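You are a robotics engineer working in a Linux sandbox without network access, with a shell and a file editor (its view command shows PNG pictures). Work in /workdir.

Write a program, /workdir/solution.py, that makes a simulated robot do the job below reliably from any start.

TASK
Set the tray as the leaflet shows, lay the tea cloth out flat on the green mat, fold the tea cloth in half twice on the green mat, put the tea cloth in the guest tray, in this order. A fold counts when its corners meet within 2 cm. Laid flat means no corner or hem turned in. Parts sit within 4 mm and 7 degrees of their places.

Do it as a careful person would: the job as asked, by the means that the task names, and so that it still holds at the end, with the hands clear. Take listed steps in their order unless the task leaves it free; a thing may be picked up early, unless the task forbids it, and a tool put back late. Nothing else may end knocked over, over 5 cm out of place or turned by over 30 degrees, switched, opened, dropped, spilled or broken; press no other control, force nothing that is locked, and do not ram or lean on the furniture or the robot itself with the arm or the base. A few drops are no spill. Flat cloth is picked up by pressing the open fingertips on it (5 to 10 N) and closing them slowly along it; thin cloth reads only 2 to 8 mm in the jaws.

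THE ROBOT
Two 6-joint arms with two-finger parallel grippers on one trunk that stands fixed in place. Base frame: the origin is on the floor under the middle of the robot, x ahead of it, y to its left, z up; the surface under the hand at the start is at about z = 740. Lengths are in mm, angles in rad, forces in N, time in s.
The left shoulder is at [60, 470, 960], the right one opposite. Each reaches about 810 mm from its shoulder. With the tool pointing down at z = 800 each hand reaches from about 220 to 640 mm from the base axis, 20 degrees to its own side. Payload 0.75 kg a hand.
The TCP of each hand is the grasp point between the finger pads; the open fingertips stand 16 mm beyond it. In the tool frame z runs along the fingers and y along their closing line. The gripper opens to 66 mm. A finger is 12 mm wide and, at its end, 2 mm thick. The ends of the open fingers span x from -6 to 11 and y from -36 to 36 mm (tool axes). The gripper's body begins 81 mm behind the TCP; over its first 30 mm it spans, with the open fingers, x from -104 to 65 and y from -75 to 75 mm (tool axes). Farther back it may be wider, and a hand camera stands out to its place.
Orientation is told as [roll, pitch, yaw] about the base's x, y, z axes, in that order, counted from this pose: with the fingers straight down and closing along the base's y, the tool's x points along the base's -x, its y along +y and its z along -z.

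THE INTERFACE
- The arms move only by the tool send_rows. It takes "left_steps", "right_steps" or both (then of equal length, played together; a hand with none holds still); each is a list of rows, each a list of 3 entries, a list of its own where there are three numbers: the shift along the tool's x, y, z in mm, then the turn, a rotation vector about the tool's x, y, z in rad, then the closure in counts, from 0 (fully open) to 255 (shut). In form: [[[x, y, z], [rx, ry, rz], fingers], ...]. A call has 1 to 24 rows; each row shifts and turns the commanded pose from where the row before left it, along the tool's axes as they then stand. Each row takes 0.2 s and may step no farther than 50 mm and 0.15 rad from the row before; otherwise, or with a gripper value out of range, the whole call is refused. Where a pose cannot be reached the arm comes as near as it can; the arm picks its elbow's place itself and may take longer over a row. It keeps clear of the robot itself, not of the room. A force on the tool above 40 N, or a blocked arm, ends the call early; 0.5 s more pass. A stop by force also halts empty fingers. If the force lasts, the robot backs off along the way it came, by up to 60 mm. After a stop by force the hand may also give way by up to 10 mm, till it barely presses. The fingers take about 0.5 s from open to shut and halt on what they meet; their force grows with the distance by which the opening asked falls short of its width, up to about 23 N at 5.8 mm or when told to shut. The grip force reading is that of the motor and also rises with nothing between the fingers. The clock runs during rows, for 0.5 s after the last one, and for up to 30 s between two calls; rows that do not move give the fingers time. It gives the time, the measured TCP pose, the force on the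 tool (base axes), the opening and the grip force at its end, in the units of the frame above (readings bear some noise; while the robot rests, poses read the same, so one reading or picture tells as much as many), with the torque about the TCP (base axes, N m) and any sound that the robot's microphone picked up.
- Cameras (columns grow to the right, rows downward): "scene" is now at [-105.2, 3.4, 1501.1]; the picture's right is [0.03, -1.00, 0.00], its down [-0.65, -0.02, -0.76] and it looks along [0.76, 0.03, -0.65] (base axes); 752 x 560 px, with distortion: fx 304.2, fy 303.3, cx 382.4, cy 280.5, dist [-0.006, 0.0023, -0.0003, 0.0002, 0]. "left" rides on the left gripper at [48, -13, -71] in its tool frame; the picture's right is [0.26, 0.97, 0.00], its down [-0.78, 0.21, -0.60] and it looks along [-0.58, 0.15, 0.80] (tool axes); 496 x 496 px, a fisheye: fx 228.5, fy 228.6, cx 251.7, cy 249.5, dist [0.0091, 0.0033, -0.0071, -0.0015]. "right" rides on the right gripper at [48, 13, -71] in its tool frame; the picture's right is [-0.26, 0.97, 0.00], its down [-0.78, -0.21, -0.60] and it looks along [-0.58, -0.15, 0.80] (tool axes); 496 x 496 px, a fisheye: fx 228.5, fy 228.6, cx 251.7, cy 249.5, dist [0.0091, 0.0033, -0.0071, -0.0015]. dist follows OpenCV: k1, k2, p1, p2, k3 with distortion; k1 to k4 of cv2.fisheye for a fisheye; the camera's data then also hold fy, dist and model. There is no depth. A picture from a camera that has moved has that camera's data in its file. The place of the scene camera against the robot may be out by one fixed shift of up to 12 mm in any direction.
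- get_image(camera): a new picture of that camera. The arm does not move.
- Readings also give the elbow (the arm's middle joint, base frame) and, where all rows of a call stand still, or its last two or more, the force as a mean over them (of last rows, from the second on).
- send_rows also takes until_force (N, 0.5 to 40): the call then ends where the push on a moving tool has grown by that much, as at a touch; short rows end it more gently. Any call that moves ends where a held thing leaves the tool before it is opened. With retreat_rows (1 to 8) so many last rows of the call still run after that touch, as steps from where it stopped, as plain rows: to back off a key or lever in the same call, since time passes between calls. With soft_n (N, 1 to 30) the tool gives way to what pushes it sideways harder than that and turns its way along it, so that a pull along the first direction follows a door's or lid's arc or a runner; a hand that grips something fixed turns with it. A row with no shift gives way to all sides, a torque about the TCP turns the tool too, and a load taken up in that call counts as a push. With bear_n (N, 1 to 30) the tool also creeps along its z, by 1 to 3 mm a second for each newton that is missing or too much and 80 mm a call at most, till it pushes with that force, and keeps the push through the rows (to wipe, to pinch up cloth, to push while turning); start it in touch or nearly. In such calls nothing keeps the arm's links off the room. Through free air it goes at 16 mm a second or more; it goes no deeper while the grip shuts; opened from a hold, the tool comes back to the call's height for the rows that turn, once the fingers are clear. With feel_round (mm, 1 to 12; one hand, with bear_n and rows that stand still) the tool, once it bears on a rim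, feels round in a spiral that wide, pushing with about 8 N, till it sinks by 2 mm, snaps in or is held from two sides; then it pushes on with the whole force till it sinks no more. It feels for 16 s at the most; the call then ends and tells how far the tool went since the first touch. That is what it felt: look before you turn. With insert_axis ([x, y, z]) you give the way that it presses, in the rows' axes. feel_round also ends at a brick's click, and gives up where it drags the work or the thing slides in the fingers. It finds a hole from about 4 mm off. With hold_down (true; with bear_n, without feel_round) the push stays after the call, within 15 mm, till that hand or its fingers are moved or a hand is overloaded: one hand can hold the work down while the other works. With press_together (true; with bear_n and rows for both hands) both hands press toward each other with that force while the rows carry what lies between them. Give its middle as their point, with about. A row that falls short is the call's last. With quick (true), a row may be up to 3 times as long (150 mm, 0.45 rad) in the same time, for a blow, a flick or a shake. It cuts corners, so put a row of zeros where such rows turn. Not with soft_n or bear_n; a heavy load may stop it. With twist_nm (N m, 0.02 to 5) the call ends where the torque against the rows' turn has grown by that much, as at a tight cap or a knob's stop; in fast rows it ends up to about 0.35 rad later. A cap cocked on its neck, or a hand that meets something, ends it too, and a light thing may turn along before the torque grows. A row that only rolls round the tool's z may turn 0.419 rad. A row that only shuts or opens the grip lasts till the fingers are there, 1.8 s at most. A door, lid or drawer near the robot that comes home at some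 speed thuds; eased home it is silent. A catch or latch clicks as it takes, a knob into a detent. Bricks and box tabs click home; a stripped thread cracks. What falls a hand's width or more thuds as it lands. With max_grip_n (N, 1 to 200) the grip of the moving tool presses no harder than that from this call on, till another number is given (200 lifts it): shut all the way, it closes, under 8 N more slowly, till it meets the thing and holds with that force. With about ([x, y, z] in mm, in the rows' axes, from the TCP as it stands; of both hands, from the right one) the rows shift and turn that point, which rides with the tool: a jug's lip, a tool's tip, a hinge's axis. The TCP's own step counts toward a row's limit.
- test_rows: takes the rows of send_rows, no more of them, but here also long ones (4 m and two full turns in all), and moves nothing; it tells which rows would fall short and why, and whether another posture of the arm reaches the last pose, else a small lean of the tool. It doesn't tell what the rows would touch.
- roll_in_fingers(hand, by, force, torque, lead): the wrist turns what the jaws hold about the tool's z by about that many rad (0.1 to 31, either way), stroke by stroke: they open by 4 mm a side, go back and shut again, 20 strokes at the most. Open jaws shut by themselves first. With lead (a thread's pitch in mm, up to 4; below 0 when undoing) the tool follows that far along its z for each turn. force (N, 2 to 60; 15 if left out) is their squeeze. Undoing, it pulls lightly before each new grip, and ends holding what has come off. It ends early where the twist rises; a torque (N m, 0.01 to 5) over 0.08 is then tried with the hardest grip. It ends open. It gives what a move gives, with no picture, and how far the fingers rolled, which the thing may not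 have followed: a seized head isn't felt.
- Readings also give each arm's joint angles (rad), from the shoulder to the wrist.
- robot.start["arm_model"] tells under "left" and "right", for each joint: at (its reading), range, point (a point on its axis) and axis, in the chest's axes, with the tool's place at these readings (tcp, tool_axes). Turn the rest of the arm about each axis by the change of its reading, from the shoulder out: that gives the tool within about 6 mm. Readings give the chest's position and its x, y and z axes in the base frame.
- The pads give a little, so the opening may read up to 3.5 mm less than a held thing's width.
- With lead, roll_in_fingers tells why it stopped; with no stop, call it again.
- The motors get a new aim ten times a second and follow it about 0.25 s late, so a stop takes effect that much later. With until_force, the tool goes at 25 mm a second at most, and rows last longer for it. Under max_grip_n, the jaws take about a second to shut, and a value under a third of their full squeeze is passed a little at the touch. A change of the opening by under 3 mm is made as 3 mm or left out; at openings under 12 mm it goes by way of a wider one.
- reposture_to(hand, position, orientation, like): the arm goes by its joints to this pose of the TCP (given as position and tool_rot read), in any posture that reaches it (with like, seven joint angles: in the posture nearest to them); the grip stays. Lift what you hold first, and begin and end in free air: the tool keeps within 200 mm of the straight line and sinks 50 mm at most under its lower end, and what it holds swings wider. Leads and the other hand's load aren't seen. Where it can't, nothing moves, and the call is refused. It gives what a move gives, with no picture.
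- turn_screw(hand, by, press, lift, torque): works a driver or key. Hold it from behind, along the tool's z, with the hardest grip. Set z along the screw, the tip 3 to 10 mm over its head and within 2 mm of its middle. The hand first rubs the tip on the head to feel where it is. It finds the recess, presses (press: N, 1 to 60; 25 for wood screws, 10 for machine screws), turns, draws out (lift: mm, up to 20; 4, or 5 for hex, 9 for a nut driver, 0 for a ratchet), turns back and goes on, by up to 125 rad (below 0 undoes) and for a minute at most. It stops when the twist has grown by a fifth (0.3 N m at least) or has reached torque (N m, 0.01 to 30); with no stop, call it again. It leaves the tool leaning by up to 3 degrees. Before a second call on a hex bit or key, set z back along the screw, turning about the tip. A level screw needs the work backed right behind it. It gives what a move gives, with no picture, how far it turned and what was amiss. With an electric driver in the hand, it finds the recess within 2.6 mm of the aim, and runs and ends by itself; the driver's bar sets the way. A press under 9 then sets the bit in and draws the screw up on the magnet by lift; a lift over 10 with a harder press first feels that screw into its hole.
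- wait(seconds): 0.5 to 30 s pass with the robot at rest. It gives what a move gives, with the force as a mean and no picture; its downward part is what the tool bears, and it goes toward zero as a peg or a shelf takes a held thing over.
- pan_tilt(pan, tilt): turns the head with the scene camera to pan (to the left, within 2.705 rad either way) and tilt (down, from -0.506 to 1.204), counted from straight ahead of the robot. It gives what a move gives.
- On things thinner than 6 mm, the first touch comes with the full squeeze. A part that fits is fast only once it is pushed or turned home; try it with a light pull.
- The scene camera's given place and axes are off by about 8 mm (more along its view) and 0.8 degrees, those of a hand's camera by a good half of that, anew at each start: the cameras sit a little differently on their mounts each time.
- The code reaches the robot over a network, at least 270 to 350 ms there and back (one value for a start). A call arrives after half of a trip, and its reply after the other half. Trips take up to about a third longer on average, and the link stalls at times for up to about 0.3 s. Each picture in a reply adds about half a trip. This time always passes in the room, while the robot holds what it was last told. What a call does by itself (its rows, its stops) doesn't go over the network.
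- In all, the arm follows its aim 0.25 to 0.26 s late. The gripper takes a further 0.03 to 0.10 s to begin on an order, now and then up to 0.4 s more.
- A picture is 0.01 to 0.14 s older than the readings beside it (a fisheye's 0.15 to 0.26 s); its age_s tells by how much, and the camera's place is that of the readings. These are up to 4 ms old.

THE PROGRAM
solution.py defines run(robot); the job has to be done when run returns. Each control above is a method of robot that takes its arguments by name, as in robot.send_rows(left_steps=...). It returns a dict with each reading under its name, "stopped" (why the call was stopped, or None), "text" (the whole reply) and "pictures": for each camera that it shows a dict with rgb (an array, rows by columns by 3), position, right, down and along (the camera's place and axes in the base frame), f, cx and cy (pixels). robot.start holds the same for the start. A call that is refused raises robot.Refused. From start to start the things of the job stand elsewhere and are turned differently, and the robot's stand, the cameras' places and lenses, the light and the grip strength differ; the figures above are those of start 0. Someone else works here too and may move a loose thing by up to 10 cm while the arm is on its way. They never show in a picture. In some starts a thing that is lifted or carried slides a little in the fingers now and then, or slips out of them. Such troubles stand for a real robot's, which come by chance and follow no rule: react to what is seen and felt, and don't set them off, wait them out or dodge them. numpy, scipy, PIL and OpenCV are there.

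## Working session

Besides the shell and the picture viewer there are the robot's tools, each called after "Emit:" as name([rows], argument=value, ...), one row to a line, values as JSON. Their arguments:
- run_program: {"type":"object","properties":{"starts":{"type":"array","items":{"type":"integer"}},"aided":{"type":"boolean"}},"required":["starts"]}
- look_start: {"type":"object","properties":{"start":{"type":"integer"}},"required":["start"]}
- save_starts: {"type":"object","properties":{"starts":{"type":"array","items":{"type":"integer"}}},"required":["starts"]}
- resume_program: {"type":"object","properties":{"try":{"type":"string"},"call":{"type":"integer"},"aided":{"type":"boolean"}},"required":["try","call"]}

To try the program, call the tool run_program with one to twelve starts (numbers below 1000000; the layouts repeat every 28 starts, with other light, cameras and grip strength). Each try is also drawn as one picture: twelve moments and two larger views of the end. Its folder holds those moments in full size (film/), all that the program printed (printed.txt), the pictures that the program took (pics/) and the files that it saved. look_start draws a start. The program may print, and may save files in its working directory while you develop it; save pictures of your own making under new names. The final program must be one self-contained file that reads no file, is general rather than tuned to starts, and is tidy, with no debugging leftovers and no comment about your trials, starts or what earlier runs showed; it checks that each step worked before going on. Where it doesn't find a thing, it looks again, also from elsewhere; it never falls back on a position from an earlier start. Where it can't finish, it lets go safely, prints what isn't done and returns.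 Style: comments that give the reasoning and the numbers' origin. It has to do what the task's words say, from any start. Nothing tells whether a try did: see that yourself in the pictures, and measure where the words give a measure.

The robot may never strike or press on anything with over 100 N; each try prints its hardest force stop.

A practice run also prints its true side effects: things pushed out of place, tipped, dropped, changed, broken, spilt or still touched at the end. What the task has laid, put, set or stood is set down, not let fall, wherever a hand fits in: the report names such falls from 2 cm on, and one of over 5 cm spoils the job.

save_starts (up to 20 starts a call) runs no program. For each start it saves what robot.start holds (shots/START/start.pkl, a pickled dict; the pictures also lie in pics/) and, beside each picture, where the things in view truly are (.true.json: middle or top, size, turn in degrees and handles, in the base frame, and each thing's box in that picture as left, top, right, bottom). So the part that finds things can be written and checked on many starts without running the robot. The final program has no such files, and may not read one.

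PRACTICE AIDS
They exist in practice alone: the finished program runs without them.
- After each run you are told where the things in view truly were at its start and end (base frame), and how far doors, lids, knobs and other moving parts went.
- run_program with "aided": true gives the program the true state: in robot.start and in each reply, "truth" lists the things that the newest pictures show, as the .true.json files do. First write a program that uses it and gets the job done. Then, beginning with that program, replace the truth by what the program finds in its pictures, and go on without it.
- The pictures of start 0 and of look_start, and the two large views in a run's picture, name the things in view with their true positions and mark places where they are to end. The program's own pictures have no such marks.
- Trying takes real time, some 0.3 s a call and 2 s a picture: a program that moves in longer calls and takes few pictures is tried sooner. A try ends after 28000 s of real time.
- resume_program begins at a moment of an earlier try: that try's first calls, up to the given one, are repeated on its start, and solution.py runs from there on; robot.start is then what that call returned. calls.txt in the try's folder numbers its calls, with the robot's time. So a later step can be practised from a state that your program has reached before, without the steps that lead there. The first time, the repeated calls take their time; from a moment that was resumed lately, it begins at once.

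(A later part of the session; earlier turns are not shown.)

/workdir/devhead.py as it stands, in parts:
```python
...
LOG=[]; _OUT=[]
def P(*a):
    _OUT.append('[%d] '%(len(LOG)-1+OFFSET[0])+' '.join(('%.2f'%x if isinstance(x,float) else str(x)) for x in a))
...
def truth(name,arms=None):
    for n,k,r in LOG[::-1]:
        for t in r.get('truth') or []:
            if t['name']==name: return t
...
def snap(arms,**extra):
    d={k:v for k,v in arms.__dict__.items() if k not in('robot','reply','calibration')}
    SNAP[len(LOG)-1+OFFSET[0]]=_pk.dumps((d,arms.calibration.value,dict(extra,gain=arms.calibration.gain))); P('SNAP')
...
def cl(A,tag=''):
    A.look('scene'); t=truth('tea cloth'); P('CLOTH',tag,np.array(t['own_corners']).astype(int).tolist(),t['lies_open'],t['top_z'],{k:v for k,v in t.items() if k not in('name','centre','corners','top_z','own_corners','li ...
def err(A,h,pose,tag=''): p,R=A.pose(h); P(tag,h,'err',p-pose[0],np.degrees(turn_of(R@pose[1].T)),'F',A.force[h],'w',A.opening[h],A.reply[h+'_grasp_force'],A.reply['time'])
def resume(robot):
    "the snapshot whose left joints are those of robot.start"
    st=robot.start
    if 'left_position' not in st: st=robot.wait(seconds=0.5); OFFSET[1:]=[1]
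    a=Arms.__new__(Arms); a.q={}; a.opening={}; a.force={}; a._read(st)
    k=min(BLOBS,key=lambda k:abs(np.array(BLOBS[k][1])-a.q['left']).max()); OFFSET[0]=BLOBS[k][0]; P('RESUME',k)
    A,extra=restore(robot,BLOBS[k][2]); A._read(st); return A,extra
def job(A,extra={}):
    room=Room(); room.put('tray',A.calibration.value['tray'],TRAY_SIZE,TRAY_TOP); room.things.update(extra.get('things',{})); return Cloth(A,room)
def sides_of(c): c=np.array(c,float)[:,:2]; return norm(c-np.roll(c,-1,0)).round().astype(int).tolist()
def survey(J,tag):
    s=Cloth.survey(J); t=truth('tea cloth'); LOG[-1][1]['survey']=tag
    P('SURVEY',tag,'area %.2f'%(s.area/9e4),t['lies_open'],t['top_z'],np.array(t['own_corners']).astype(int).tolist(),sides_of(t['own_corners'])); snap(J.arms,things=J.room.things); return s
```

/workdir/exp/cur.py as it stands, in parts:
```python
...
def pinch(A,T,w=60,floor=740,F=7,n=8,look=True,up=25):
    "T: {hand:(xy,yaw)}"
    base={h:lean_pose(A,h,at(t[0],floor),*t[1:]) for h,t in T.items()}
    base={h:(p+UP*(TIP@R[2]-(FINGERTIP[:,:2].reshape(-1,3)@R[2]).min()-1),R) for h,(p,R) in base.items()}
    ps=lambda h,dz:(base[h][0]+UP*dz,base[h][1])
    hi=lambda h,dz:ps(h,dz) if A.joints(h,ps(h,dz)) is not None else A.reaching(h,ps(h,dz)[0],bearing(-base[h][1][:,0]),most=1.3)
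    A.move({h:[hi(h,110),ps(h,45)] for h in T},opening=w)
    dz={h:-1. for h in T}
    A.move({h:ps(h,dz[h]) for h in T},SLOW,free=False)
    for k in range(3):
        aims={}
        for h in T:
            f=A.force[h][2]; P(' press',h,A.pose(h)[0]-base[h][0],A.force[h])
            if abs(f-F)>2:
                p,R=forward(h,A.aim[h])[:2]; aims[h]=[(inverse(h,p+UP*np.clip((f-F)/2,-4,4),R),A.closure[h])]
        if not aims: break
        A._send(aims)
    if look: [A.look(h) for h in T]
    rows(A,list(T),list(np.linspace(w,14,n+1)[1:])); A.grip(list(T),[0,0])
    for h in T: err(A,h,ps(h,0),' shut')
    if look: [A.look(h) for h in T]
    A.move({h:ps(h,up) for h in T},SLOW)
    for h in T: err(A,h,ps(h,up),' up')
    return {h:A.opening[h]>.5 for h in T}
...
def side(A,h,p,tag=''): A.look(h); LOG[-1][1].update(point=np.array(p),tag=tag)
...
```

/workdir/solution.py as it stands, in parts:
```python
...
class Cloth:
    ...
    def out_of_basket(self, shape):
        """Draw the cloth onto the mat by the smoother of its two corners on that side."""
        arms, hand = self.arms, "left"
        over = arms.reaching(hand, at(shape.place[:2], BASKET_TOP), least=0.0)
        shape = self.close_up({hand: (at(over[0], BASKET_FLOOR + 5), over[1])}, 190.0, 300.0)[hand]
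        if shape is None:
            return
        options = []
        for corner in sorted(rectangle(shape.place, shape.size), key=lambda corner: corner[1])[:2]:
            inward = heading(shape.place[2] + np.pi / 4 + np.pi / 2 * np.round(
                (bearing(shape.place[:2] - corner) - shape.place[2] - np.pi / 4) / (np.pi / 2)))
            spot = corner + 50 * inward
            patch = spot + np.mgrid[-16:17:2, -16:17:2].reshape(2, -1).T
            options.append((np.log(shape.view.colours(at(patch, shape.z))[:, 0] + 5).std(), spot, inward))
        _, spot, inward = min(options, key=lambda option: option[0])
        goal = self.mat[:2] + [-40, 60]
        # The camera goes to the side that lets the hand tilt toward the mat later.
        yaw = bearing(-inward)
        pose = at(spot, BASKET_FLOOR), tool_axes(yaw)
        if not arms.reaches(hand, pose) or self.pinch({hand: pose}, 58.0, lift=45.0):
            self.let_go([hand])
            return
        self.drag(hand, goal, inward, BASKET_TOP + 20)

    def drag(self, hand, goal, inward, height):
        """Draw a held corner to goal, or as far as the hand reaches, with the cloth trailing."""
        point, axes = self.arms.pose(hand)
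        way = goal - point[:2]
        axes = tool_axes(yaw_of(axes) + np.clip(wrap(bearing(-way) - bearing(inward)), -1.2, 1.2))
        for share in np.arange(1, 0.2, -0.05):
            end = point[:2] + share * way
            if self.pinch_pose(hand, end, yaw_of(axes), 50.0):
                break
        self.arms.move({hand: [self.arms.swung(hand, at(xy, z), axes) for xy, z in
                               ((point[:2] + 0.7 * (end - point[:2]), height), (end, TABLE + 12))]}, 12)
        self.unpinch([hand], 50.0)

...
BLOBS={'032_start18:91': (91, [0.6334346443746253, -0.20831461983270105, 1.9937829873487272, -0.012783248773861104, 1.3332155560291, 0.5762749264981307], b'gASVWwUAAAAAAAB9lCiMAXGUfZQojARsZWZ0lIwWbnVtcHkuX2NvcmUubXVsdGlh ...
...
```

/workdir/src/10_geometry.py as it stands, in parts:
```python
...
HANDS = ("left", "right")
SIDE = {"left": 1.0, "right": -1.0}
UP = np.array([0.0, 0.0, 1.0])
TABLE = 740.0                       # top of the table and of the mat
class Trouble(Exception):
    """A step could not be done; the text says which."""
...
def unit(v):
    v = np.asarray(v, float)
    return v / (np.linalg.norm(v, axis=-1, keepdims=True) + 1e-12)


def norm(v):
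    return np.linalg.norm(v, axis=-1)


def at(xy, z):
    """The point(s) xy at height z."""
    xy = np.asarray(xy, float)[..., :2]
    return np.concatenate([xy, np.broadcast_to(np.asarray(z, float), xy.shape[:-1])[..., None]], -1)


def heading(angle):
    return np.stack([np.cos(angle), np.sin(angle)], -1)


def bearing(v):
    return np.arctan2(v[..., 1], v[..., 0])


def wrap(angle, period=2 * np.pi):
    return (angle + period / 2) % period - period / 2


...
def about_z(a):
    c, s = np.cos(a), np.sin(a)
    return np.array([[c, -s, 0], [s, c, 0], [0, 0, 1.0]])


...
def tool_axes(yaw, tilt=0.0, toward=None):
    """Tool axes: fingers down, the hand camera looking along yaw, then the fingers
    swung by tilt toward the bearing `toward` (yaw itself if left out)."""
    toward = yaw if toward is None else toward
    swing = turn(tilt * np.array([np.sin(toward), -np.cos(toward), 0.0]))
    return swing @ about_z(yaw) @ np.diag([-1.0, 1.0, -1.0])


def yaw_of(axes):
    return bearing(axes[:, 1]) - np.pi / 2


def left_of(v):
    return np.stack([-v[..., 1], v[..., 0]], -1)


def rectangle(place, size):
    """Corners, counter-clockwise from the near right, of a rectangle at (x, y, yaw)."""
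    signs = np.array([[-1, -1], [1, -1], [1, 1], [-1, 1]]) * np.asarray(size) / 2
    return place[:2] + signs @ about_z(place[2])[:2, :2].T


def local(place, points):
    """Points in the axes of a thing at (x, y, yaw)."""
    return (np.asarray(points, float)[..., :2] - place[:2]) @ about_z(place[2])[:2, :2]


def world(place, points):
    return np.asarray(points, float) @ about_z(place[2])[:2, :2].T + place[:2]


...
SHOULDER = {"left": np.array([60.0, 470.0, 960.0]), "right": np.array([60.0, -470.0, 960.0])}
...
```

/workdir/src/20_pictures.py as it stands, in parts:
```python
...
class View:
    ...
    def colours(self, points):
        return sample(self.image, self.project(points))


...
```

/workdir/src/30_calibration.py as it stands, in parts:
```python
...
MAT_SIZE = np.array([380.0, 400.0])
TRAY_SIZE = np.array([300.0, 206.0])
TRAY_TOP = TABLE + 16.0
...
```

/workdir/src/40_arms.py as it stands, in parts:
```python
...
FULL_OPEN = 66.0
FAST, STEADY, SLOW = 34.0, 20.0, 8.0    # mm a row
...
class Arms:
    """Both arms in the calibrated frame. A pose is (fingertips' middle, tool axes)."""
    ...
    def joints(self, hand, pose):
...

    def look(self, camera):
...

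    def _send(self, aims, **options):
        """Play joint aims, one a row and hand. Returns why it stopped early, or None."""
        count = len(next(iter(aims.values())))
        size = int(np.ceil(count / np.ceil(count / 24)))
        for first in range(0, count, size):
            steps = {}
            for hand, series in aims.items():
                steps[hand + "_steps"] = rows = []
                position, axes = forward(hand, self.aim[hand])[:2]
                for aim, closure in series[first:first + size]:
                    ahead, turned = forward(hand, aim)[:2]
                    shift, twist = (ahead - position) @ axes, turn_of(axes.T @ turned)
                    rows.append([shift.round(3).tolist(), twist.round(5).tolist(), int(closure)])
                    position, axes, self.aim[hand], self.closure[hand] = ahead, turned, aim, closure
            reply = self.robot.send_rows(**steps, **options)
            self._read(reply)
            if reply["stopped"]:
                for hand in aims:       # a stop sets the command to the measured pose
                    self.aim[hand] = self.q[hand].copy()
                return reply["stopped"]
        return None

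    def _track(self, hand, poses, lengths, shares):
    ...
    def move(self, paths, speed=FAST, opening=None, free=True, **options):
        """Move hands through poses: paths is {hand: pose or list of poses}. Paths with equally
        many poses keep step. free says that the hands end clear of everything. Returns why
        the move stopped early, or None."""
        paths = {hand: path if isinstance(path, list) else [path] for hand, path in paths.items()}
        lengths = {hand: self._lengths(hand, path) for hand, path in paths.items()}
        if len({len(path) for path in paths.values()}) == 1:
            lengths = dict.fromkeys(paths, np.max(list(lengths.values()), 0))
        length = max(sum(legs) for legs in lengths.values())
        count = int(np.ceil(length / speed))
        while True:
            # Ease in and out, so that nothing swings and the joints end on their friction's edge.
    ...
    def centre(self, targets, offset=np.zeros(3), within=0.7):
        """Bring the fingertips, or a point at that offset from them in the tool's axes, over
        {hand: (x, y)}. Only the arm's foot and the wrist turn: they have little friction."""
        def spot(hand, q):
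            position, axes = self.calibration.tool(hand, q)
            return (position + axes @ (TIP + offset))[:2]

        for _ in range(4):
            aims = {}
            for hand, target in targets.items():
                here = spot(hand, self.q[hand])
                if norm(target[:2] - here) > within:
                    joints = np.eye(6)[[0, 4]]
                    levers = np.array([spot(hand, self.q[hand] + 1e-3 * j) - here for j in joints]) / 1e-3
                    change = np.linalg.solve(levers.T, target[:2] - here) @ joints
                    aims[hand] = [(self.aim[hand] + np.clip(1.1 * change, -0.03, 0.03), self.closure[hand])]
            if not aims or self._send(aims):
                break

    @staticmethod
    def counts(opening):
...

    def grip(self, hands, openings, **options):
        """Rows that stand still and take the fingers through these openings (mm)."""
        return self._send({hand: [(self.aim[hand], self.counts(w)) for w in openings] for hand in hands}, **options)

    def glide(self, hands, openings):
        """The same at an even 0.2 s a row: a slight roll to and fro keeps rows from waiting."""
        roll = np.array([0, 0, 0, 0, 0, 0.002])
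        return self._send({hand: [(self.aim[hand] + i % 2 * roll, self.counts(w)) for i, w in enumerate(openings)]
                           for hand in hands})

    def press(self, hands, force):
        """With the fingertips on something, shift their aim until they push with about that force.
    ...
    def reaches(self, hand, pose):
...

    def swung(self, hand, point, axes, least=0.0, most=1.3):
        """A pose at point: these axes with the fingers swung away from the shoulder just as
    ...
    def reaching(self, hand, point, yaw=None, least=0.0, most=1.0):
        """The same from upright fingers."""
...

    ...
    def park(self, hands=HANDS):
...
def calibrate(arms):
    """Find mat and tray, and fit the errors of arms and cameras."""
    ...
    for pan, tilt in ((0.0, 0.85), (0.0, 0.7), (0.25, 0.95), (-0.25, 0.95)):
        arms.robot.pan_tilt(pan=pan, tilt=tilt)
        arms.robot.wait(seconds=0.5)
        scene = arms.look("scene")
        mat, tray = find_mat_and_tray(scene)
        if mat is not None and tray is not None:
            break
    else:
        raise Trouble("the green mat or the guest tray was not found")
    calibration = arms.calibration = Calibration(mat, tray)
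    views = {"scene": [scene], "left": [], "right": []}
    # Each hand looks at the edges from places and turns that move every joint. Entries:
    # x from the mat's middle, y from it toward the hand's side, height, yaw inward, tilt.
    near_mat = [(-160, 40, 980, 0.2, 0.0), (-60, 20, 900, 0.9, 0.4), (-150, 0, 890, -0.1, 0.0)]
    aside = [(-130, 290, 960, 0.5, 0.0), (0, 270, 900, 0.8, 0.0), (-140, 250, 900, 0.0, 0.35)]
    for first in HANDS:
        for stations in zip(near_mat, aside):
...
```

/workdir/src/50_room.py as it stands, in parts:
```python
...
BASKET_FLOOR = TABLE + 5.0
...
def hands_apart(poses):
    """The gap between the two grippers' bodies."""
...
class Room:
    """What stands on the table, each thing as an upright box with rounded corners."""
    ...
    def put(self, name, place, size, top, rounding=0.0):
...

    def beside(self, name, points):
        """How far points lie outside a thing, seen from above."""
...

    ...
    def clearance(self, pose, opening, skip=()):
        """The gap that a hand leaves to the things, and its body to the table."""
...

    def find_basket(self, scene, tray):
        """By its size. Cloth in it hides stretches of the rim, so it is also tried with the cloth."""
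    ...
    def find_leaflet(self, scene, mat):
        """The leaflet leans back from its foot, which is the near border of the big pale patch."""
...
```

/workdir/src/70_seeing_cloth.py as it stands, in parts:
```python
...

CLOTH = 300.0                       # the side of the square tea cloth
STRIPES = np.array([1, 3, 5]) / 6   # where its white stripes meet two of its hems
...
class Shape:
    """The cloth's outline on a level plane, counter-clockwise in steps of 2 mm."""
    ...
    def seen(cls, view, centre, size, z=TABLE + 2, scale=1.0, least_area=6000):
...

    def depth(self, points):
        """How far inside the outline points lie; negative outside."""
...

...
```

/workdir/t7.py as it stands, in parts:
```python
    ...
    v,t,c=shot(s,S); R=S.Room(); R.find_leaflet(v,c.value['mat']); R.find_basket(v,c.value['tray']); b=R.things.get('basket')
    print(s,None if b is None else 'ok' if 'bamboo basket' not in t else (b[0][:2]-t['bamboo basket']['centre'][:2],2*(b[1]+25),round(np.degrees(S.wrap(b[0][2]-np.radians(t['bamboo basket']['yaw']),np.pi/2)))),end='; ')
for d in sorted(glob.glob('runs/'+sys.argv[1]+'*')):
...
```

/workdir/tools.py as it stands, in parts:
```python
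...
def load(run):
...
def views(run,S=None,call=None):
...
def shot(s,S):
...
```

```bash
cd /workdir && python3 - <<'E'
s=open('src/40_arms.py').read()
s=s.replace('''        """Play joint aims, one a row and hand. Returns why it stopped early, or None."""''','''        """Play joint aims, one a row and hand. Returns whether it ended at a touch that was asked for."""''')
s=s.replace('''                return reply["stopped"]
        return None
''','''                if "as was asked" not in reply["stopped"]:
                    raise Trouble("a move was " + reply["stopped"].split(";")[0])
                return True
        return False
''')
s=s.replace('''many poses keep step. free says that the hands end clear of everything. Returns why
        the move stopped early, or None."""''','''many poses keep step. free says that the hands end clear of everything."""''')
s=s.replace('''            if not aims or self._send(aims):
                break
''','''            if not aims:
                break
            self._send(aims)
''')
s=s.replace("        return self._send({hand: [(self.aim[hand], self.counts(w))","        self._send({hand: [(self.aim[hand], self.counts(w))")
s=s.replace('''        return self._send({hand: [(self.aim[hand] + i % 2 * roll, self.counts(w)) for i, w in enumerate(openings)]
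                           for hand in hands})''','''        self._send({hand: [(self.aim[hand] + i % 2 * roll, self.counts(w)) for i, w in enumerate(openings)]
                    for hand in hands})''')
open('src/40_arms.py','w').write(s)

s=open('src/70_seeing_cloth.py').read()
s+='''
    def nearest(self, point, within=np.inf):
        """The corner nearest to a point; None if there is none so near."""
        near = [corner for corner in self.corners if norm(corner.tip - point) < within]
        return min(near, key=lambda corner: norm(corner.tip - point), default=None)

    def inside(self, point, way, depth):
        """The spot on the line through point along `way` where it has entered the cloth by depth."""
        line = point + np.arange(-40.0, 60.0)[:, None] * way
        return line[np.argmax(self.depth(line) > 0)] + depth * way

    def square(self):
        """The four corners, counter-clockwise from the near right, if the cloth lies open with
        no more than ripples in it; else None."""
        corners = [self.nearest(point, 60) for point in rectangle(self.place, self.size)]
        if all(corners) and self.area > 0.75 * CLOTH ** 2 and all(
                first.angle < 2.0 and self.hem(first, second) for first, second in zip(corners, corners[1:] + corners)):
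            return corners
        return None


def square_place(tips):
    """The place (x, y, yaw) of the square that fits four tips best."""
    centre, model = tips.mean(0), rectangle(np.zeros(3), (1, 1))
    return np.r_[centre, np.arctan2((left_of(model) * (tips - centre)).sum(), (model * (tips - centre)).sum())]
'''
open('src/70_seeing_cloth.py','w').write(s)
E
cat > src/80_cloth.py <<'E'


# ------------------------------------------------------ handling the cloth

PINCH_FORCE = 7.0       # N on the open fingertips; the task says 5 to 10
CORNER_GRIP = 42.0      # openings to pinch from: narrow at a corner, to gather little,
FOLD_GRIP = 58.0        # and wide on a fold line, so that all layers buckle
# How a hanging strip comes down taut while its foot stays put, from a catenary that
# friction just holds: the hand's way ahead and its height, as shares of the length.
LAYING = np.array([[0, 1.05], [0.17, 0.93], [0.35, 0.82], [0.52, 0.69], [0.68, 0.54], [0.8, 0.41],
                   [0.88, 0.29], [0.94, 0.18], [0.98, 0.08], [1, 0]])


def rising(start, end):
    """Stations from one to another, up first and across later."""
    shares = np.arange(1, 7)[:, None] / 6
    return start + shares ** np.array([1.5, 1.5, 0.8, 1.5, 1.5])[:len(start)] * (end - start)


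def laying(start, end, length):
    """Stations that lay down what hangs by that length. What the way has beyond the length
    is used up early: brushing over the mat turns the hem backward, so that it can't tuck in."""
    way = norm((end - start)[:2])
    brushed = np.minimum(np.linspace(0, 2.2, len(LAYING)), 1) * max(way - length, 0)
    ahead = LAYING[:, 0] * length + brushed
    stations = start + (ahead / ahead[-1])[:, None] * (end - start)
    stations[:, 2] = end[2] + LAYING[:, 1] * length
    return stations


class Pair:
    """Both hands as they hold one line of the cloth. A station is that line's middle (x, y, z),
    its bearing from the right hand to the left, and its length."""

    def __init__(self, arms, poses, upright=False):
        self.arms = arms
        left, right = (poses[hand][0] for hand in HANDS)
        self.start = np.r_[(left + right) / 2, bearing(left - right), norm((left - right)[:2])]
        self.axes = {hand: tool_axes(yaw_of(axes)) if upright else axes for hand, (_, axes) in poses.items()}

    def station(self, xy, z, turned=0.0):
        return np.r_[xy, z, self.start[3] + turned, self.start[4]]

    def paths(self, stations):
        """The hands' poses at the stations; None if they can't reach or would meet."""
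        paths = {hand: [self.arms.swung(hand, at(s[:2] + SIDE[hand] * s[4] / 2 * heading(s[3]), s[2]),
                                        about_z(s[3] - self.start[3]) @ self.axes[hand]) for s in stations]
                 for hand in HANDS}
        return paths if all(all(pair) and hands_apart(pair) > 8 for pair in zip(*paths.values())) else None

    def go(self, stations, speed, **options):
        paths = self.paths(stations)
        if paths is None:
            raise Trouble("the hands can't reach where the cloth has to go")
        self.arms.move(paths, speed, **options)


class ClothHands:
    """Looking at the cloth, pinching it, stroking it and letting it go."""

    def __init__(self, arms, room):
        self.arms, self.room = arms, room
        self.mat, self.tray = arms.calibration.value["mat"], arms.calibration.value["tray"]

    def survey(self):
        """The cloth's outline from the scene camera, with the hands out of the way."""
        self.arms.park()
        scene = self.arms.look("scene")
        self.room.find_leaflet(scene, self.mat)
        self.room.find_basket(scene, self.tray)
        shape = Shape.seen(scene, self.mat[:2], (560, 1300))
        if shape is None:
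            raise Trouble("the tea cloth is not to be seen")
        return shape

    def free_width(self):
        """The stretch of y over which the mat is free of the basket."""
        ys = self.mat[1] + np.arange(-200.0, 201.0, 2.0)
        xs = self.mat[0] + np.arange(-170.0, 171.0, 20.0)
        free = self.room.beside("basket", np.stack(np.meshgrid(xs, ys), -1)).min(1) > 0
        return ys[0], ys[np.argmin(np.r_[free, False]) - 1]

    def come_over(self, poses, opening):
        """To low poses; from afar by way of a height that clears all on the table."""
        paths = {}
        for hand, (point, axes) in poses.items():
            above = None
            if norm((self.arms.pose(hand)[0] - point)[:2]) > 100:
                above = self.arms.swung(hand, at(point + [0, 50 * SIDE[hand], 0], max(point[2], 880.0)), axes)
            paths[hand] = [above or (point, axes), (point, axes)]
        self.arms.move(paths, opening=opening)

    def close_up(self, poses, height, size):
        """Hover over the poses and outline the cloth there with each hand's own camera."""
        self.come_over({hand: self.arms.swung(hand, point + height * UP, axes) or (point + 45 * UP, axes)
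                        for hand, (point, axes) in poses.items()}, FULL_OPEN)
        self.arms.grip(poses, [FULL_OPEN])
        return {hand: Shape.seen(self.arms.look(hand), point, size, point[2], size / 400, 1000)
                for hand, (point, _) in poses.items()}

    def touching(self, hand, xy, yaw, opening, least=0.0, floor=TABLE, skip=()):
        """Both fingertips on the floor round xy, closing across yaw. For reach the hand tilts
        about its closing line only, so that both fingers press alike. None if there is no room."""
        for tilt in np.arange(least, 0.86, 0.04):
            axes = tool_axes(yaw, tilt)
            # Tilted, a fingertip stands on its corner, 5 mm from its middle.
            point = at(xy, floor) - axes @ np.array([5.0, 0, 0.9]) * min(1, tilt / 0.15)
            if self.arms.reaches(hand, (point, axes)) and self.arms.joints(hand, (point + 45 * UP, axes)) is not None:
                return (point, axes) if self.room.clearance((point, axes), opening, skip) > 4 else None
        return None

    def corner_pose(self, hand, shape, corner, opening):
        """The pinch nearest to a corner that has both fingertips well on the cloth. Closing
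        across the corner leaves the least crease; other ways serve where reach forbids that."""
        outward = bearing(corner.tip - SHOULDER[hand][:2])
        for twist in (0.0, 0.4, -0.4, 0.8, -0.8, np.pi / 2):
            yaw = outward + wrap(bearing(corner.inward) + twist - outward, np.pi)
            across = left_of(heading(yaw)) * (opening / 2 + 1)
            for inset in np.arange(22.0, 80.0, 2.0):
                spots = corner.tip + inset * corner.inward + np.arange(-10, 11, 2)[:, None] * left_of(corner.inward)
                margins = np.minimum(shape.depth(spots + across), shape.depth(spots - across))
                if margins.max() > 5.5:
                    pose = self.touching(hand, spots[margins.argmax()], yaw, opening)
                    if pose:
                        return pose
                    break
        return None

    def bear_down(self, poses, force):
        """From just above, press the fingertips on the cloth. Returns each aim's height over its pose."""
        self.arms.move({hand: (point - 2 * UP, axes) for hand, (point, axes) in poses.items()}, SLOW, free=False)
        return {hand: raised - 2 for hand, raised in self.arms.press(poses, force).items()}

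    def pinch(self, poses, opening, lift=20.0):
        """Press the open fingertips on the cloth, close slowly and lift a little. Returns the
        hands that got nothing."""
        arms = self.arms
        self.come_over({hand: (point + 30 * UP, axes) for hand, (point, axes) in poses.items()}, opening)
        self.bear_down(poses, PINCH_FORCE)
        # Under 12 mm the jaws go by way of a wider opening, so the last step is one jump.
        arms.glide(poses, np.linspace(opening, 14, 9)[1:])
        arms.grip(poses, [0, 0])
        arms.move({hand: (point + lift * UP, axes) for hand, (point, axes) in poses.items()}, SLOW)
        return [hand for hand in poses if not self.holds(hand)]

    def holds(self, hand):
        return self.arms.closure[hand] == 255 and self.arms.opening[hand] > 0.6

    def pinch_corners(self, shape, corners):
        """Pinch {hand: corner}, each placed by a close look. Returns how far from the tips they hold."""
        insets, missing = {}, list(corners)
        for opening in (CORNER_GRIP, FOLD_GRIP):
            poses = {hand: self.corner_pose(hand, shape, corners[hand], opening) for hand in missing}
            if not all(poses.values()):
                break
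            for hand, near in self.close_up(poses, 70.0, 180.0).items():
                found = near and near.nearest(corners[hand].tip, 25)
                poses[hand] = found and self.corner_pose(hand, near, found, opening)
                insets[hand] = poses[hand] and norm(poses[hand][0][:2] - found.tip)
            if not all(poses.values()):
                break
            missing = self.pinch(poses, opening)
            if not missing:
                return insets
        raise Trouble("a corner of the tea cloth could not be pinched")

    def unpinch(self, hands, opening):
        """The pinch backwards: pressing while the fingers open irons its crease out."""
        poses = {}
        for hand in hands:
            point, axes = self.arms.pose(hand)
            poses[hand] = self.touching(hand, point[:2], yaw_of(axes), opening)
        pressing = {hand: pose for hand, pose in poses.items() if pose}
        if pressing:
            self.bear_down(pressing, PINCH_FORCE - 1)
        self.arms.glide(hands, np.r_[np.linspace(14, opening, 6), opening, opening])
        self.back_off(hands)

    def let_go(self, hands):
        self.arms.grip(hands, [32.0])
        self.back_off(hands)

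    def back_off(self, hands):
        paths = {}
        for hand in hands:
            point, axes = self.arms.pose(hand)
            paths[hand] = [self.arms.swung(hand, point + way, axes) or (point, axes)
                           for way in (12 * UP, 20 * UP - 50 * axes[:, 2])]
        self.arms.move(paths, 14)

    def stroking(self, hand, start, end):
        """The two poses of a stroke with shut fingers, or None."""
        yaw = bearing((start + end) / 2 - SHOULDER[hand][:2])
        farther = max(start, end, key=lambda xy: norm(xy - SHOULDER[hand][:2]))
        for yaw in (yaw, yaw + 0.6, yaw - 0.6):
            pose = self.touching(hand, farther, yaw, 0.0)
            if pose:
                path = [(pose[0] + at(xy - farther, 0.0), pose[1]) for xy in (start, end)]
                if all(self.arms.reaches(hand, pose) and self.room.clearance(pose, 0.0) > 2 for pose in path):
                    return path
        return None

    def stroke(self, paths):
        """Press shut fingertips on the cloth and slide them: the cloth clings to them more than to the mat."""
        starts = {hand: path[0] for hand, path in paths.items()}
        self.come_over({hand: (point + 35 * UP, axes) for hand, (point, axes) in starts.items()}, 0.0)
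        heights = self.bear_down(starts, PINCH_FORCE)
        self.arms.move({hand: [(point + (heights[hand] - 1) * UP, axes) for point, axes in path]
                        for hand, path in paths.items()}, SLOW, free=False)
        self.back_off(paths)
E
cat > src/82_spreading.py <<'E'


class Spreading(ClothHands):
    """Gets the cloth out of its basket and flat on the mat. Each round looks at how it lies
    and does the one thing that helps most."""

    def spread(self):
        """Returns the flat cloth's outline."""
        tried, strokes, lack = [], 0, np.inf
        for _ in range(36):
            shape = self.survey()
            corners = shape.square()
            try:
                if corners:
                    before, lack = lack, self.lack_of(shape, corners)
                    if lack < 1:
                        return shape
                    # Strokes take out ripples. If they no longer help, a hem is tucked in.
                    strokes += 1 if lack < 0.8 * before else 2
                    if strokes < 9 and self.smooth(shape, corners, tried):
                        continue
                strokes, lack = 0, np.inf
                on_basket = (self.room.beside("basket", shape.outline) < 8).mean()
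                pair = None if on_basket > 0.3 else self.best_pair(shape, tried, hems_only=on_basket > 0.03)
                if pair:
                    self.hang_and_lay(shape, *pair)
                elif on_basket > 0.85:
                    self.out_of_basket(shape, tried)
                else:
                    self.draw_out(shape, tried, on_basket > 0.03)
            except Trouble as trouble:
                self.recover(trouble)
        raise Trouble("the tea cloth would not lie flat")

    def recover(self, trouble):
        """After a slip or a stop: set down what is still held, and free the hands."""
        print("trying again:", trouble)
        holding = [hand for hand in HANDS if self.holds(hand)]
        for hand in holding:
            point, axes = self.arms.pose(hand)
            top = max([TABLE] + [thing[2] for name, thing in self.room.things.items()
                                 if name != "leaflet" and self.room.beside(name, point) < 25])
            pose = self.arms.swung(hand, at(point, min(point[2], top + 15)), tool_axes(yaw_of(axes)), most=0.8)
            if pose and self.room.clearance(pose, 32.0) > 2:
                self.arms.move({hand: pose}, 14)
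            self.let_go([hand])
        self.let_go([hand for hand in HANDS if hand not in holding] or HANDS)

    @staticmethod
    def repeats(tried, points):
        """How often these spots have been tried already."""
        return sum(np.shape(old) == np.shape(points) and norm(old - points).max() < 20 for old in tried)

    # ---- onto the mat

    def out_of_basket(self, shape, tried):
        """Draw the cloth onto the mat by the smoother of its two corners on that side."""
        hand = "left"
        over = self.arms.reaching(hand, at(shape.place[:2], BASKET_FLOOR + 5))
        shape = over and self.close_up({hand: over}, 190.0, 340.0)[hand]
        if shape is None:
            raise Trouble("the tea cloth was not found in its basket")
        options = []
        box = rectangle(shape.place, shape.size)
        for corner, before, after in zip(box, np.roll(box, 1, 0), np.roll(box, -1, 0)):
            inward = unit(unit(before - corner) + unit(after - corner))
            spot = corner + 50 * inward
            patch = spot + np.mgrid[-16:17:2, -16:17:2].reshape(2, -1).T
            rough = np.log(shape.view.colours(at(patch, shape.z))[:, 0] + 5).std()
            # Facing outward, the hand can tilt toward the mat later.
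            pose = at(spot, BASKET_FLOOR), tool_axes(bearing(-inward))
            if self.arms.reaches(hand, pose):
                options.append((rough + (inward[1] < 0) + 2 * self.repeats(tried, spot), pose, inward))
        if not options:
            raise Trouble("the basket is out of reach")
        _, pose, inward = min(options, key=lambda option: option[0])
        tried.append(pose[0][:2])
        if self.pinch({hand: pose}, FOLD_GRIP, lift=45.0):
            raise Trouble("the tea cloth could not be pinched in its basket")
        self.drag(hand, self.mat[:2] + [-20, -20], inward)

    def drag(self, hand, goal, inward):
        """Draw a held corner to goal, or as far as the hand reaches, with the cloth trailing."""
        point, axes = self.arms.pose(hand)
        way = goal - point[:2]
        axes = tool_axes(yaw_of(axes) + np.clip(wrap(bearing(-way) - bearing(inward)), -1.2, 1.2))
        for share in np.arange(1, 0.1, -0.05):
            end = point[:2] + share * way
            path = [self.arms.swung(hand, at(xy, z), axes)
                    for xy, z in ((end - 0.3 * share * way, max(point[2], TABLE + 15)), (end, TABLE + 12))]
            if all(path) and self.touching(hand, end, yaw_of(axes), 50.0):
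                self.arms.move({hand: path}, 12)
                return self.unpinch([hand], 50.0)
        raise Trouble("there is no room to draw the tea cloth out")

    def draw_out(self, shape, tried, from_basket):
        """Draw the cloth by one corner: away from the basket, or else toward the mat's far or near side."""
        options = []
        for corner in shape.corners:
            if from_basket:
                goal = self.mat[:2] + [40, -165]
            else:
                goal = np.array([self.mat[0] + 150 * np.sign(self.mat[0] - shape.place[0]), np.mean(self.free_width())])
            for hand in HANDS:
                if self.corner_pose(hand, shape, corner, CORNER_GRIP):
                    behind = (shape.place[:2] - corner.tip) @ unit(goal - shape.place[:2])
                    cost = behind + 40 * corner.angle + 0.3 * norm(goal - SHOULDER[hand][:2])
                    options.append((cost + 100 * self.repeats(tried, corner.tip), hand, corner, goal))
        if not options:
            raise Trouble("no corner of the tea cloth is within reach")
        _, hand, corner, goal = min(options, key=lambda option: option[0])
        tried.append(corner.tip)
        self.pinch_corners(shape, {hand: corner})
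        self.drag(hand, goal, corner.inward)

    # ---- opening it by its own weight

    def best_pair(self, shape, tried, hems_only):
        """The two corners, as {hand: corner}, most likely to be the ends of one hem; whether the
        cloth trails away from the robot when they are held; and whether a hem was seen."""
        options = []
        for first in shape.corners:
            for second in shape.corners:
                line = first.tip - second.tip
                # Going counter-clockwise from first to second, the bulk of the cloth lies to the left.
                if norm(line) < 140 or (shape.outline.mean(0) - first.tip) @ left_of(line) > 0:
                    continue
                hem = shape.hem(first, second)
                merit = sum(abs(c.striped) + (0.85 < c.angle < 1.7) - (c.angle > 2) for c in (first, second))
                merit += 1.5 * hem + norm(line) / 300 - 1.5 * self.repeats(tried, np.array([first.tip, second.tip]))
                for away in (True, False):
                    across = unit(line)[1] * (1 if away else -1)
                    if across > -0.3 and (hem or not hems_only):
                        options.append((merit + 0.8 * away + 0.3 * across, first, second, away, hem))
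        for _, first, second, away, hem in sorted(options, key=lambda option: -option[0])[:12]:
            corners = dict(zip(HANDS, (first, second) if away else (second, first)))
            poses = {hand: self.corner_pose(hand, shape, corners[hand], CORNER_GRIP) for hand in HANDS}
            if all(poses.values()) and hands_apart(list(poses.values())) > 15:
                if self.hanging_route(Pair(self.arms, poses, upright=True), away, hem):
                    tried.append(np.array([first.tip, second.tip]))
                    return corners, away, hem
        return None

    def hanging_route(self, pair, away, hem):
        """The stations up into the air and those down onto the mat, or None if out of reach.
        The cloth is laid the way round that it was picked up; otherwise the held hem tucks in."""
        low, high = self.free_width()
        y = np.clip(0.0, *sorted([min(low + 185, (low + high) / 2), max(high - 185, (low + high) / 2)]))
        turned = wrap(np.pi / 2 - pair.start[3])
        # The pinches sit 27 mm from the hem and gather 40 mm more; an unknown hold may hang longer.
        length = CLOTH - 67 if hem else CLOTH - 30
        way = 1 if away else -1
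        end = pair.station([self.mat[0] - 130 * way, y], TABLE + 12, turned)
        for ahead in np.arange(190.0, 90.0, -15.0):
            start = pair.station([self.mat[0] + ahead * way, y], TABLE + length + 60, turned)
            up = rising(pair.start, np.r_[(start[:2] + end[:2]) / 2, start[2:]])
            down = np.r_[[start], laying(start, end, length)]
            clear = self.room.beside("leaflet", start[:2] + np.array([[0, -150], [0, 150]])).min() > 15
            if clear and pair.paths(np.r_[up, down]):
                return up, down
        return None

    def hang_and_lay(self, shape, corners, away, hem):
        """Lift the cloth by two corners, so that it falls open, and lay it down again."""
        insets = self.pinch_corners(shape, corners)
        pair = Pair(self.arms, {hand: self.arms.pose(hand) for hand in HANDS}, upright=True)
        route = self.hanging_route(pair, away, hem)
        if route is None:
            raise Trouble("the tea cloth can't be lifted from where it is held")
        up, down = route
        pair.go(up, STEADY)
        # Each pinch has gathered the hem as far as its inner fingertip.
        taut = CLOTH - (sum(insets.values()) + CORNER_GRIP) / np.sqrt(2) if hem else 340.0
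        if taut > pair.start[4] + 5:
            pair.go([np.r_[up[-1, :4], taut]], 5, until_force=7.0)
            down[:, 4] = norm(self.arms.pose("left")[0] - self.arms.pose("right")[0])
        pair.go(down[:2], 14)
        self.arms.grip(HANDS, [0] * 4)      # the swinging dies away
        pair.go(down[2:], 12)
        self.unpinch(HANDS, 50.0)

    # ---- smoothing

    def goal_of(self, tips):
        """The place nearest to the present one at which the whole square is on the mat."""
        place = square_place(tips)
        low, high = self.free_width()
        most = np.clip((high - low - CLOTH - 16) / CLOTH, 0.0, 0.12)
        yaw = self.mat[2] + np.clip(place[2] - self.mat[2], -most, most)
        half = CLOTH / 2 * (1 + abs(yaw - self.mat[2])) + 14
        room = max(MAT_SIZE[0] / 2 - half, 0), max((high - low) / 2 - half, 0)
        middle = np.array([self.mat[0], (low + high) / 2])
        return np.r_[middle + np.clip(place[:2] - middle, np.negative(room), room), yaw]

    def lack_of(self, shape, corners):
        """Below 1 if the cloth lies flat on the mat. Flat, the outline measures 97 % of the
        square, and its tips come within 8 mm of the square's; a turned-in hem takes 7 % or more."""
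        tips = np.array([corner.tip for corner in corners])
        askew = norm(tips - rectangle(square_place(tips), (CLOTH, CLOTH))).max()
        astray = norm(rectangle(square_place(tips), (CLOTH, CLOTH)) - rectangle(self.goal_of(tips), (CLOTH, CLOTH))).max()
        return max(askew / 9, astray / 11, (0.97 - shape.area / CLOTH ** 2) / 0.025)

    def smooth(self, shape, corners, tried):
        """Stroke two corners outward to where they belong. Returns whether that could be done."""
        tips = np.array([corner.tip for corner in corners])
        goal = self.goal_of(tips)
        shift = goal[:2] - tips.mean(0)
        outward = unit(rectangle(goal, (1, 1)) - goal[:2])
        ways = rectangle(goal, (CLOTH, CLOTH)) - tips
        # Cloth can be pulled but not pushed, and the soft joints give 4 mm.
        ways += outward * (4 + np.maximum(-(ways * outward).sum(1, keepdims=True), 0))
        starts = np.array([shape.inside(tip, -way, 20.0) for tip, way in zip(tips, outward)])
        options = []
        for left, right in ((3, 1), (2, 0), (3, 0), (2, 1)):
            diagonal = abs(left - right) == 2
            merit = norm(ways[[left, right]]).sum() * (1 if diagonal else 0.7)
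            options.append((merit, {"left": (starts[left], ways[left]), "right": (starts[right], ways[right])}))
        if norm(shift) > 20:
            # It has to move as a whole: by the middle of the hem that goes ahead.
            middles = (tips + np.roll(tips, -1, 0)) / 2
            middle = middles[np.argmax(middles @ shift)]
            start = shape.inside(middle, unit(tips.mean(0) - middle), 20.0)
            options += [(3 * norm(shift) + SIDE[hand] * start[1] / 100, {hand: (start, 1.1 * shift)}) for hand in HANDS]
        for _, strokes in sorted(options, key=lambda option: -option[0]):
            paths = {hand: self.stroking(hand, start, start + way) for hand, (start, way) in strokes.items()}
            if all(paths.values()):
                self.stroke(paths)
                return True
        return False
E
cat > src/84_folding.py <<'E'


HALF = CLOTH / 2
FOLD_HANG = HALF - FOLD_GRIP / 2 + 5    # what hangs below the fingertips from a pinched fold line
FOLD_INSET = 17.0                       # from an edge to the middle of the 12 mm wide fingertips


class Cloth(Spreading):
    """Folds the cloth and puts it in the tray. Carried corner to corner, so stiff a cloth buckles
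    into a Z. So the hands pinch the fold line itself and lift it: both halves then hang side by
    side, equally long, and are laid down together."""

    def fold_route(self, poses, crease, turned, way):
        """The pair of hands and its stations for a fold whose crease is laid at `crease`, going
        along `way`, after the fold line has been turned by that much."""
        pair = Pair(self.arms, poses)
        end = pair.station(crease, TABLE + 16, turned)
        down = laying(pair.station(crease - (FOLD_HANG + 30) * way, 0.0, turned), end, FOLD_HANG)
        top = down[0] + [0, 0, 25, 0, 0]
        # Straight up first, so that both halves are drawn in alike.
        lifted = np.r_[pair.start[:2], top[2:3], pair.start[3:]]
        return pair, np.r_[[(pair.start + lifted) / 2, lifted, top]], down

    def fold(self, poses, crease, turned, way):
        if self.pinch(poses, FOLD_GRIP):
            raise Trouble("the fold line could not be pinched")
        pair, up, down = self.fold_route(poses, crease, turned, way)
        pair.go(up, 12)
        self.arms.grip(HANDS, [0] * 3)
        pair.go(down, 10)
        self.let_go(HANDS)

    def second_fold_plan(self, near, far):
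        """The arguments of fold() for a fold line from near to far; None if out of reach. The
        hands stand one behind the other, so the near one leans back."""
        yaw = bearing(far - near)
        for far_hand, near_hand in (HANDS[::-1], HANDS):
            ahead = self.touching(far_hand, far, yaw, FOLD_GRIP)
            for least in (0.6, 0.7, 0.8) if ahead else ():
                poses = {far_hand: ahead, near_hand: self.touching(near_hand, near, yaw, FOLD_GRIP, least)}
                if poses[near_hand] and hands_apart(list(poses.values())) > 14:
                    # The crease is to face the tray and lie along its side, as far as reach allows.
                    for turned in np.array([1, 0.5, 0]) * wrap(self.tray[2] - yaw, np.pi):
                        way = -left_of(heading(yaw + turned))
                        plan = poses, (near + far) / 2 + HALF / 2 * way + [10, 0], turned, way
                        pair, up, down = self.fold_route(*plan)
                        if pair.paths(np.r_[up, down]):
                            return plan
        return None

    def strip_place(self):
        """Where the first fold should leave the cloth, so that the second is within reach even
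        if it comes to lie a little off."""
        low, high = self.free_width()
        half_line = HALF / 2 - FOLD_INSET
        options = [np.array([x, y, self.mat[2] + yaw]) for x in self.mat[0] + np.arange(-100.0, 1.0, 20.0)
                   for y in np.arange(low + 150, high - 149, 8.0) for yaw in (0, -0.2, 0.2, -0.4, 0.4, -0.6)]
        for place in sorted(options, key=lambda p: 300 * abs(p[2] - self.mat[2]) + norm(p[:2] - [self.mat[0] - 100, -50])):
            rim = world(place, np.linspace([-HALF / 2, HALF], [HALF / 2, HALF], 5))
            if (abs(local(self.mat, rectangle(place, (HALF, CLOTH)))) < MAT_SIZE / 2 - 12).all() \
                    and self.room.beside("basket", rim).min() > 8 \
                    and all(self.second_fold_plan(*world(place, off + np.array([[-half_line, 0], [half_line, 0]])))
                            for off in ([12, 8], [12, -8])):
                return place
        raise Trouble("the mat leaves no place to fold the tea cloth within reach")

    def first_fold(self, shape):
        tips = np.array([corner.tip for corner in shape.square()])
        ends = {"left": tips[[2, 3]], "right": tips[[0, 1]]}
        strip = self.strip_place()

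        def poses_on(shapes):
            line = unit(ends["left"].mean(0) - ends["right"].mean(0))
            return {hand: self.touching(hand, shapes[hand].inside(ends[hand].mean(0), -SIDE[hand] * line, FOLD_INSET),
                                        bearing(-SIDE[hand] * line), FOLD_GRIP) for hand in HANDS}

        poses = poses_on(dict.fromkeys(HANDS, shape))
        if not all(poses.values()):
            raise Trouble("there is no room to pinch the fold line")
        shapes = self.close_up(poses, 130.0, 400.0)
        for hand, near in shapes.items():
            found = [near and near.nearest(tip, 15) for tip in ends[hand]]
            P('near',hand,[f and (f.tip.round(1).tolist(),round(np.degrees(f.angle)),round(float(f.blunt),1)) for f in found],ends[hand].tolist())
            if not all(found):
                raise Trouble("the tea cloth's corners are not where they were")
            ends[hand] = np.array([corner.tip for corner in found])
        poses = poses_on(shapes)
        if not all(poses.values()):
            raise Trouble("there is no room to pinch the fold line")
        turned = wrap(strip[2] + np.pi / 2 - bearing(poses["left"][0] - poses["right"][0]))
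        self.fold(poses, world(strip, [-HALF / 2 + 8, 0]), turned, -heading(strip[2]))

    def second_fold(self, shape):
        place = shape.place
        along = heading(place[2])
        near, far = (shape.inside(world(place, [s * HALF / 2, 0]), -s * along, FOLD_INSET) for s in (-1, 1))
        plan = self.second_fold_plan(near, far)
        if plan is None:
            raise Trouble("the second fold is out of reach")
        self.fold(*plan)
E
python3 - <<'E'
s=open('/workdir/devhead.py').read()
i=s.index('def job(A,extra')
s=s[:i]+'''def sides_of(c): c=np.array(c,float)[:,:2]; return norm(c-np.roll(c,-1,0)).round().astype(int).tolist()
def gaps():
    c=np.array(truth('tea cloth')['own_corners'],float); d=[norm(c[i,:2]-c[j,:2]) for i,j in ((0,1),(3,2),(0,3),(1,2),(0,2),(1,3))]
    return np.round(d).astype(int).tolist()
def traced(name):
    def f(self,*a,**k):
        P('>',name,*[x for x in a if isinstance(x,(bool,str,Trouble,np.bool_))],*[{h:c.tip.round().tolist() for h,c in x.items()} for x in a if isinstance(x,dict) and isinstance(list(x.values())[0],Corner)],*([{h:(p[0][0][:2].round().tolist(),(p[1][0]-p[0][0])[:2].round().tolist()) for h,p in a[0].items()}] if name=='stroke' else []))
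        self.last=name; return getattr(Cloth,name)(self,*a,**k)
    return f
class Dev(Cloth):
    last='in'
    def survey(J):
        s=Cloth.survey(J); t=truth('tea cloth'); LOG[-1][1]['survey']=J.last[:6]; c=s.square()
        P('SURVEY',J.last,'t',int(J.arms.reply['time']),'area %.2f'%(s.area/9e4),'lack %.1f'%J.lack_of(s,c) if c else 'box %d %d'%tuple(s.size),t['lies_open'],t['top_z'],np.array(t['own_corners']).astype(int).tolist(),gaps()); snap(J.arms,things=J.room.things); return s
for n in ('recover','out_of_basket','draw_out','hang_and_lay','stroke','first_fold','second_fold','into_tray'): setattr(Dev,n,traced(n))
def job(A,extra={}):
    room=Room(); room.put('tray',A.calibration.value['tray'],TRAY_SIZE,TRAY_TOP); room.things.update(extra.get('things',{})); return Dev(A,room)
'''
open('/workdir/devhead.py','w').write(s)
E
cat > exp/e26.py <<'E'
@harness
def run(robot):
    if BLOBS: A,x=resume(robot)
    else: A=Arms(robot); calibrate(A); x={}
    J=job(A,x); s=J.spread(); J.first_fold(s); s=J.survey(); J.second_fold(s); J.survey()
E
cat > t8.py <<'E'
from tools import *; import dev,os,sys,time
np.set_printoptions(precision=1,suppress=True,linewidth=200)
S=dev.ns(); S.P=print
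def fake(c):
    A=S.Arms.__new__(S.Arms); A.calibration=c; R=S.Room(); R.put('tray',c.value['tray'],S.TRAY_SIZE,756); return S.Cloth(A,R)
if sys.argv[1]=='strip':
  for s in range(28):
    v,t,c=shot(s,S); J=fake(c); m=c.value['mat']
    if 'bamboo basket' in t: b=t['bamboo basket']; J.room.put('basket',np.r_[b['centre'][:2],np.radians(b['yaw'])],(204,184),770,25.)
    t0=time.time()
    try:
        p=J.strip_place(); pl=J.second_fold_plan(*S.world(p,[[-58,0],[58,0]])); r=(p[:2]-m[:2],round(p[2],2),list(pl[0]),round(pl[2],2))
    except S.Trouble as e: r=e
    print(s,m[:2],np.array(J.free_width())-m[1],r,round(time.time()-t0,1))
else:
  for d in sorted(glob.glob('runs/'+sys.argv[1]+'*')):
    n=os.path.basename(d); V,c,S=views(n+'/',S); L=load(n+'/'); m=c.value['mat']; J=fake(c)
    for i,v in V.items():
        tag=L[i][1].get('survey')
        if not tag: continue
        J.room.find_leaflet(v,m); J.room.find_basket(v,c.value['tray']); t0=time.time()
        sh=S.Shape.seen(v,m[:2],(560,1300)); t=v.truth; ob=(J.room.beside("basket", sh.outline) < 8).mean()
        C=S.world(m,np.array(t['tea cloth']['own_corners'])[:,:2]-t['green mat']['top'][:2])
        nm=lambda k:'ABCD'[S.norm(C-k.tip).argmin()] if S.norm(C-k.tip).min()<14 else '.'
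        q=sh.square(); p=J.best_pair(sh,[],ob>.03) if ob<.3 else None
        print(n[4:],tag,'%.2f'%ob,q and round(J.lack_of(sh,q),1),p and (''.join(nm(k) for k in p[0].values()),p[1],bool(p[2])),round(time.time()-t0,1))
E
python3 t8.py strip | sed 's/array//g; s/np.float64//g'; python3 t8.py '03[234]'
```

```text
0 [465.  30.] [-200.  176.] (([-100.,  -10.]), (0.0), ['left', 'right'], (0.0)) 0.3
1 [465. -70.] [-200.  200.] (([-100.,   22.]), (0.0), ['right', 'left'], (0.0)) 0.1
2 [415.  80.] [-200.  108.] the mat leaves no place to fold the tea cloth within reach 0.0
3 [465. -70.] [-200.  192.] (([-100.,   22.]), (0.0), ['right', 'left'], (0.0)) 0.1
4 [465. -70.] [-200.  200.] (([-100.,   22.]), (0.0), ['right', 'left'], (0.0)) 0.1
5 [465. -70.] [-200.  170.] (([-100.,   14.]), (0.0), ['right', 'left'], (0.0)) 0.1
6 [465.  30.] [-200.  126.] the mat leaves no place to fold the tea cloth within reach 0.1
7 [515. -70.] [-200.  200.] the mat leaves no place to fold the tea cloth within reach 1.1
8 [465. -70.] [-200.  112.] the mat leaves no place to fold the tea cloth within reach 0.0
9 [465.  30.] [-200.  190.] (([-100.,  -10.]), (0.0), ['left', 'right'], (0.0)) 0.3
10 [465.  30.] [-200.  124.] the mat leaves no place to fold the tea cloth within reach 0.1
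11 [465. -70.] [-200.  178.] (([-100.,   14.]), (0.0), ['right', 'left'], (0.0)) 0.1
12 [465. -70.] [-200.  164.] (([-100.,    6.]), (0.0), ['right', 'left'], (0.0)) 0.1
13 [465. -70.] [-200.  196.] (([-100.,   22.]), (0.0), ['right', 'left'], (0.0)) 0.1
14 [465. -70.] [-200.  200.] (([-100.,   22.]), (0.0), ['right', 'left'], (0.0)) 0.1
15 [ 415. -120.] [-200.  200.] (([-100.,   30.]), (0.0), ['right', 'left'], (0.0)) 0.0
16 [465.  30.] [-200.  152.] (([-100.,  -10.]), (0.0), ['left', 'right'], (0.0)) 0.3
17 [465. -20.] [-200.  176.] (([-100.,  -34.]), (0.0), ['right', 'left'], (0.0)) 0.1
18 [465.  30.] [-200.  200.] (([-100.,  -10.]), (0.0), ['left', 'right'], (0.0)) 0.3
19 [465. -70.] [-200.  150.] (([-20.,  -2.]), (-0.6), ['right', 'left'], (0.0)) 1.3
20 [465. -70.] [-200.  200.] (([-100.,   22.]), (0.0), ['right', 'left'], (0.0)) 0.1
21 [465. -70.] [-200.  198.] (([-100.,   22.]), (0.0), ['right', 'left'], (0.0)) 0.1
22 [465.  30.] [-200.  200.] (([-100.,  -10.]), (0.0), ['left', 'right'], (0.0)) 0.3
23 [ 415. -170.] [-200.  144.] the mat leaves no place to fold the tea cloth within reach 0.1
24 [465. -70.] [-200.  132.] (([  0., -18.]), (-0.6), ['right', 'left'], (0.0)) 0.2
25 [ 415. -120.] [-200.  174.] (([-60.,   6.]), (-0.2), ['right', 'left'], (0.1)) 0.1
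26 [465. -70.] [-200.  200.] (([-100.,   22.]), (0.0), ['right', 'left'], (0.0)) 0.1
27 [465. -70.] [-200.  174.] (([-100.,   14.]), (0.0), ['right', 'left'], (0.0)) 0.1
start1 start 1.00 None None 0.1
start1 out 0.34 None None 0.1
start1 mat 0.00 None ('DB', True, False) 0.1
start1 laid 0.00 None ('B.', True, True) 0.1
start18 start 1.00 None None 0.1
start18 out 0.32 None None 0.1
start18 mat 0.00 None ('DB', True, False) 0.1
start18 laid 0.00 5.6 ('DC', False, True) 0.2
start2 start 1.00 None None 0.1
start2 out 0.69 None None 0.1
start2 mat 0.19 None None 0.1
start2 laid 0.19 None None 0.1
start22 start 1.00 None None 0.1
start22 out 0.31 None None 0.1
start22 mat 0.00 None ('DB', False, False) 0.2
start22 laid 0.00 3.5 ('AB', True, True) 0.1
start26 start 1.00 None None 0.1
start26 out 0.38 None None 0.1
start26 mat 0.00 None ('DB', True, False) 0.1
start26 laid 0.00 None ('AB', True, True) 0.1
start8 start 1.00 None None 0.1
start8 out 0.73 None None 0.1
start8 mat 0.05 None None 0.1
start18 in 0.00 5.6 ('DC', False, True) 0.2
start18 s0 0.00 3.6 ('DC', False, True) 0.3
start18 s1 0.00 1.4 ('DC', False, True) 0.4
start18 s2 0.00 1.3 ('DC', False, True) 0.4
start18 s3 0.00 1.4 ('DC', False, True) 0.4
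start22 in 0.00 3.5 ('CB', False, True) 0.2
start22 s0 0.00 0.8 ('CB', False, True) 0.3
start22 s1 0.00 0.7 ('CB', False, True) 0.4
start22 s2 0.00 0.9 ('CB', False, True) 0.4
start22 s3 0.00 0.7 ('CB', False, True) 0.4
```

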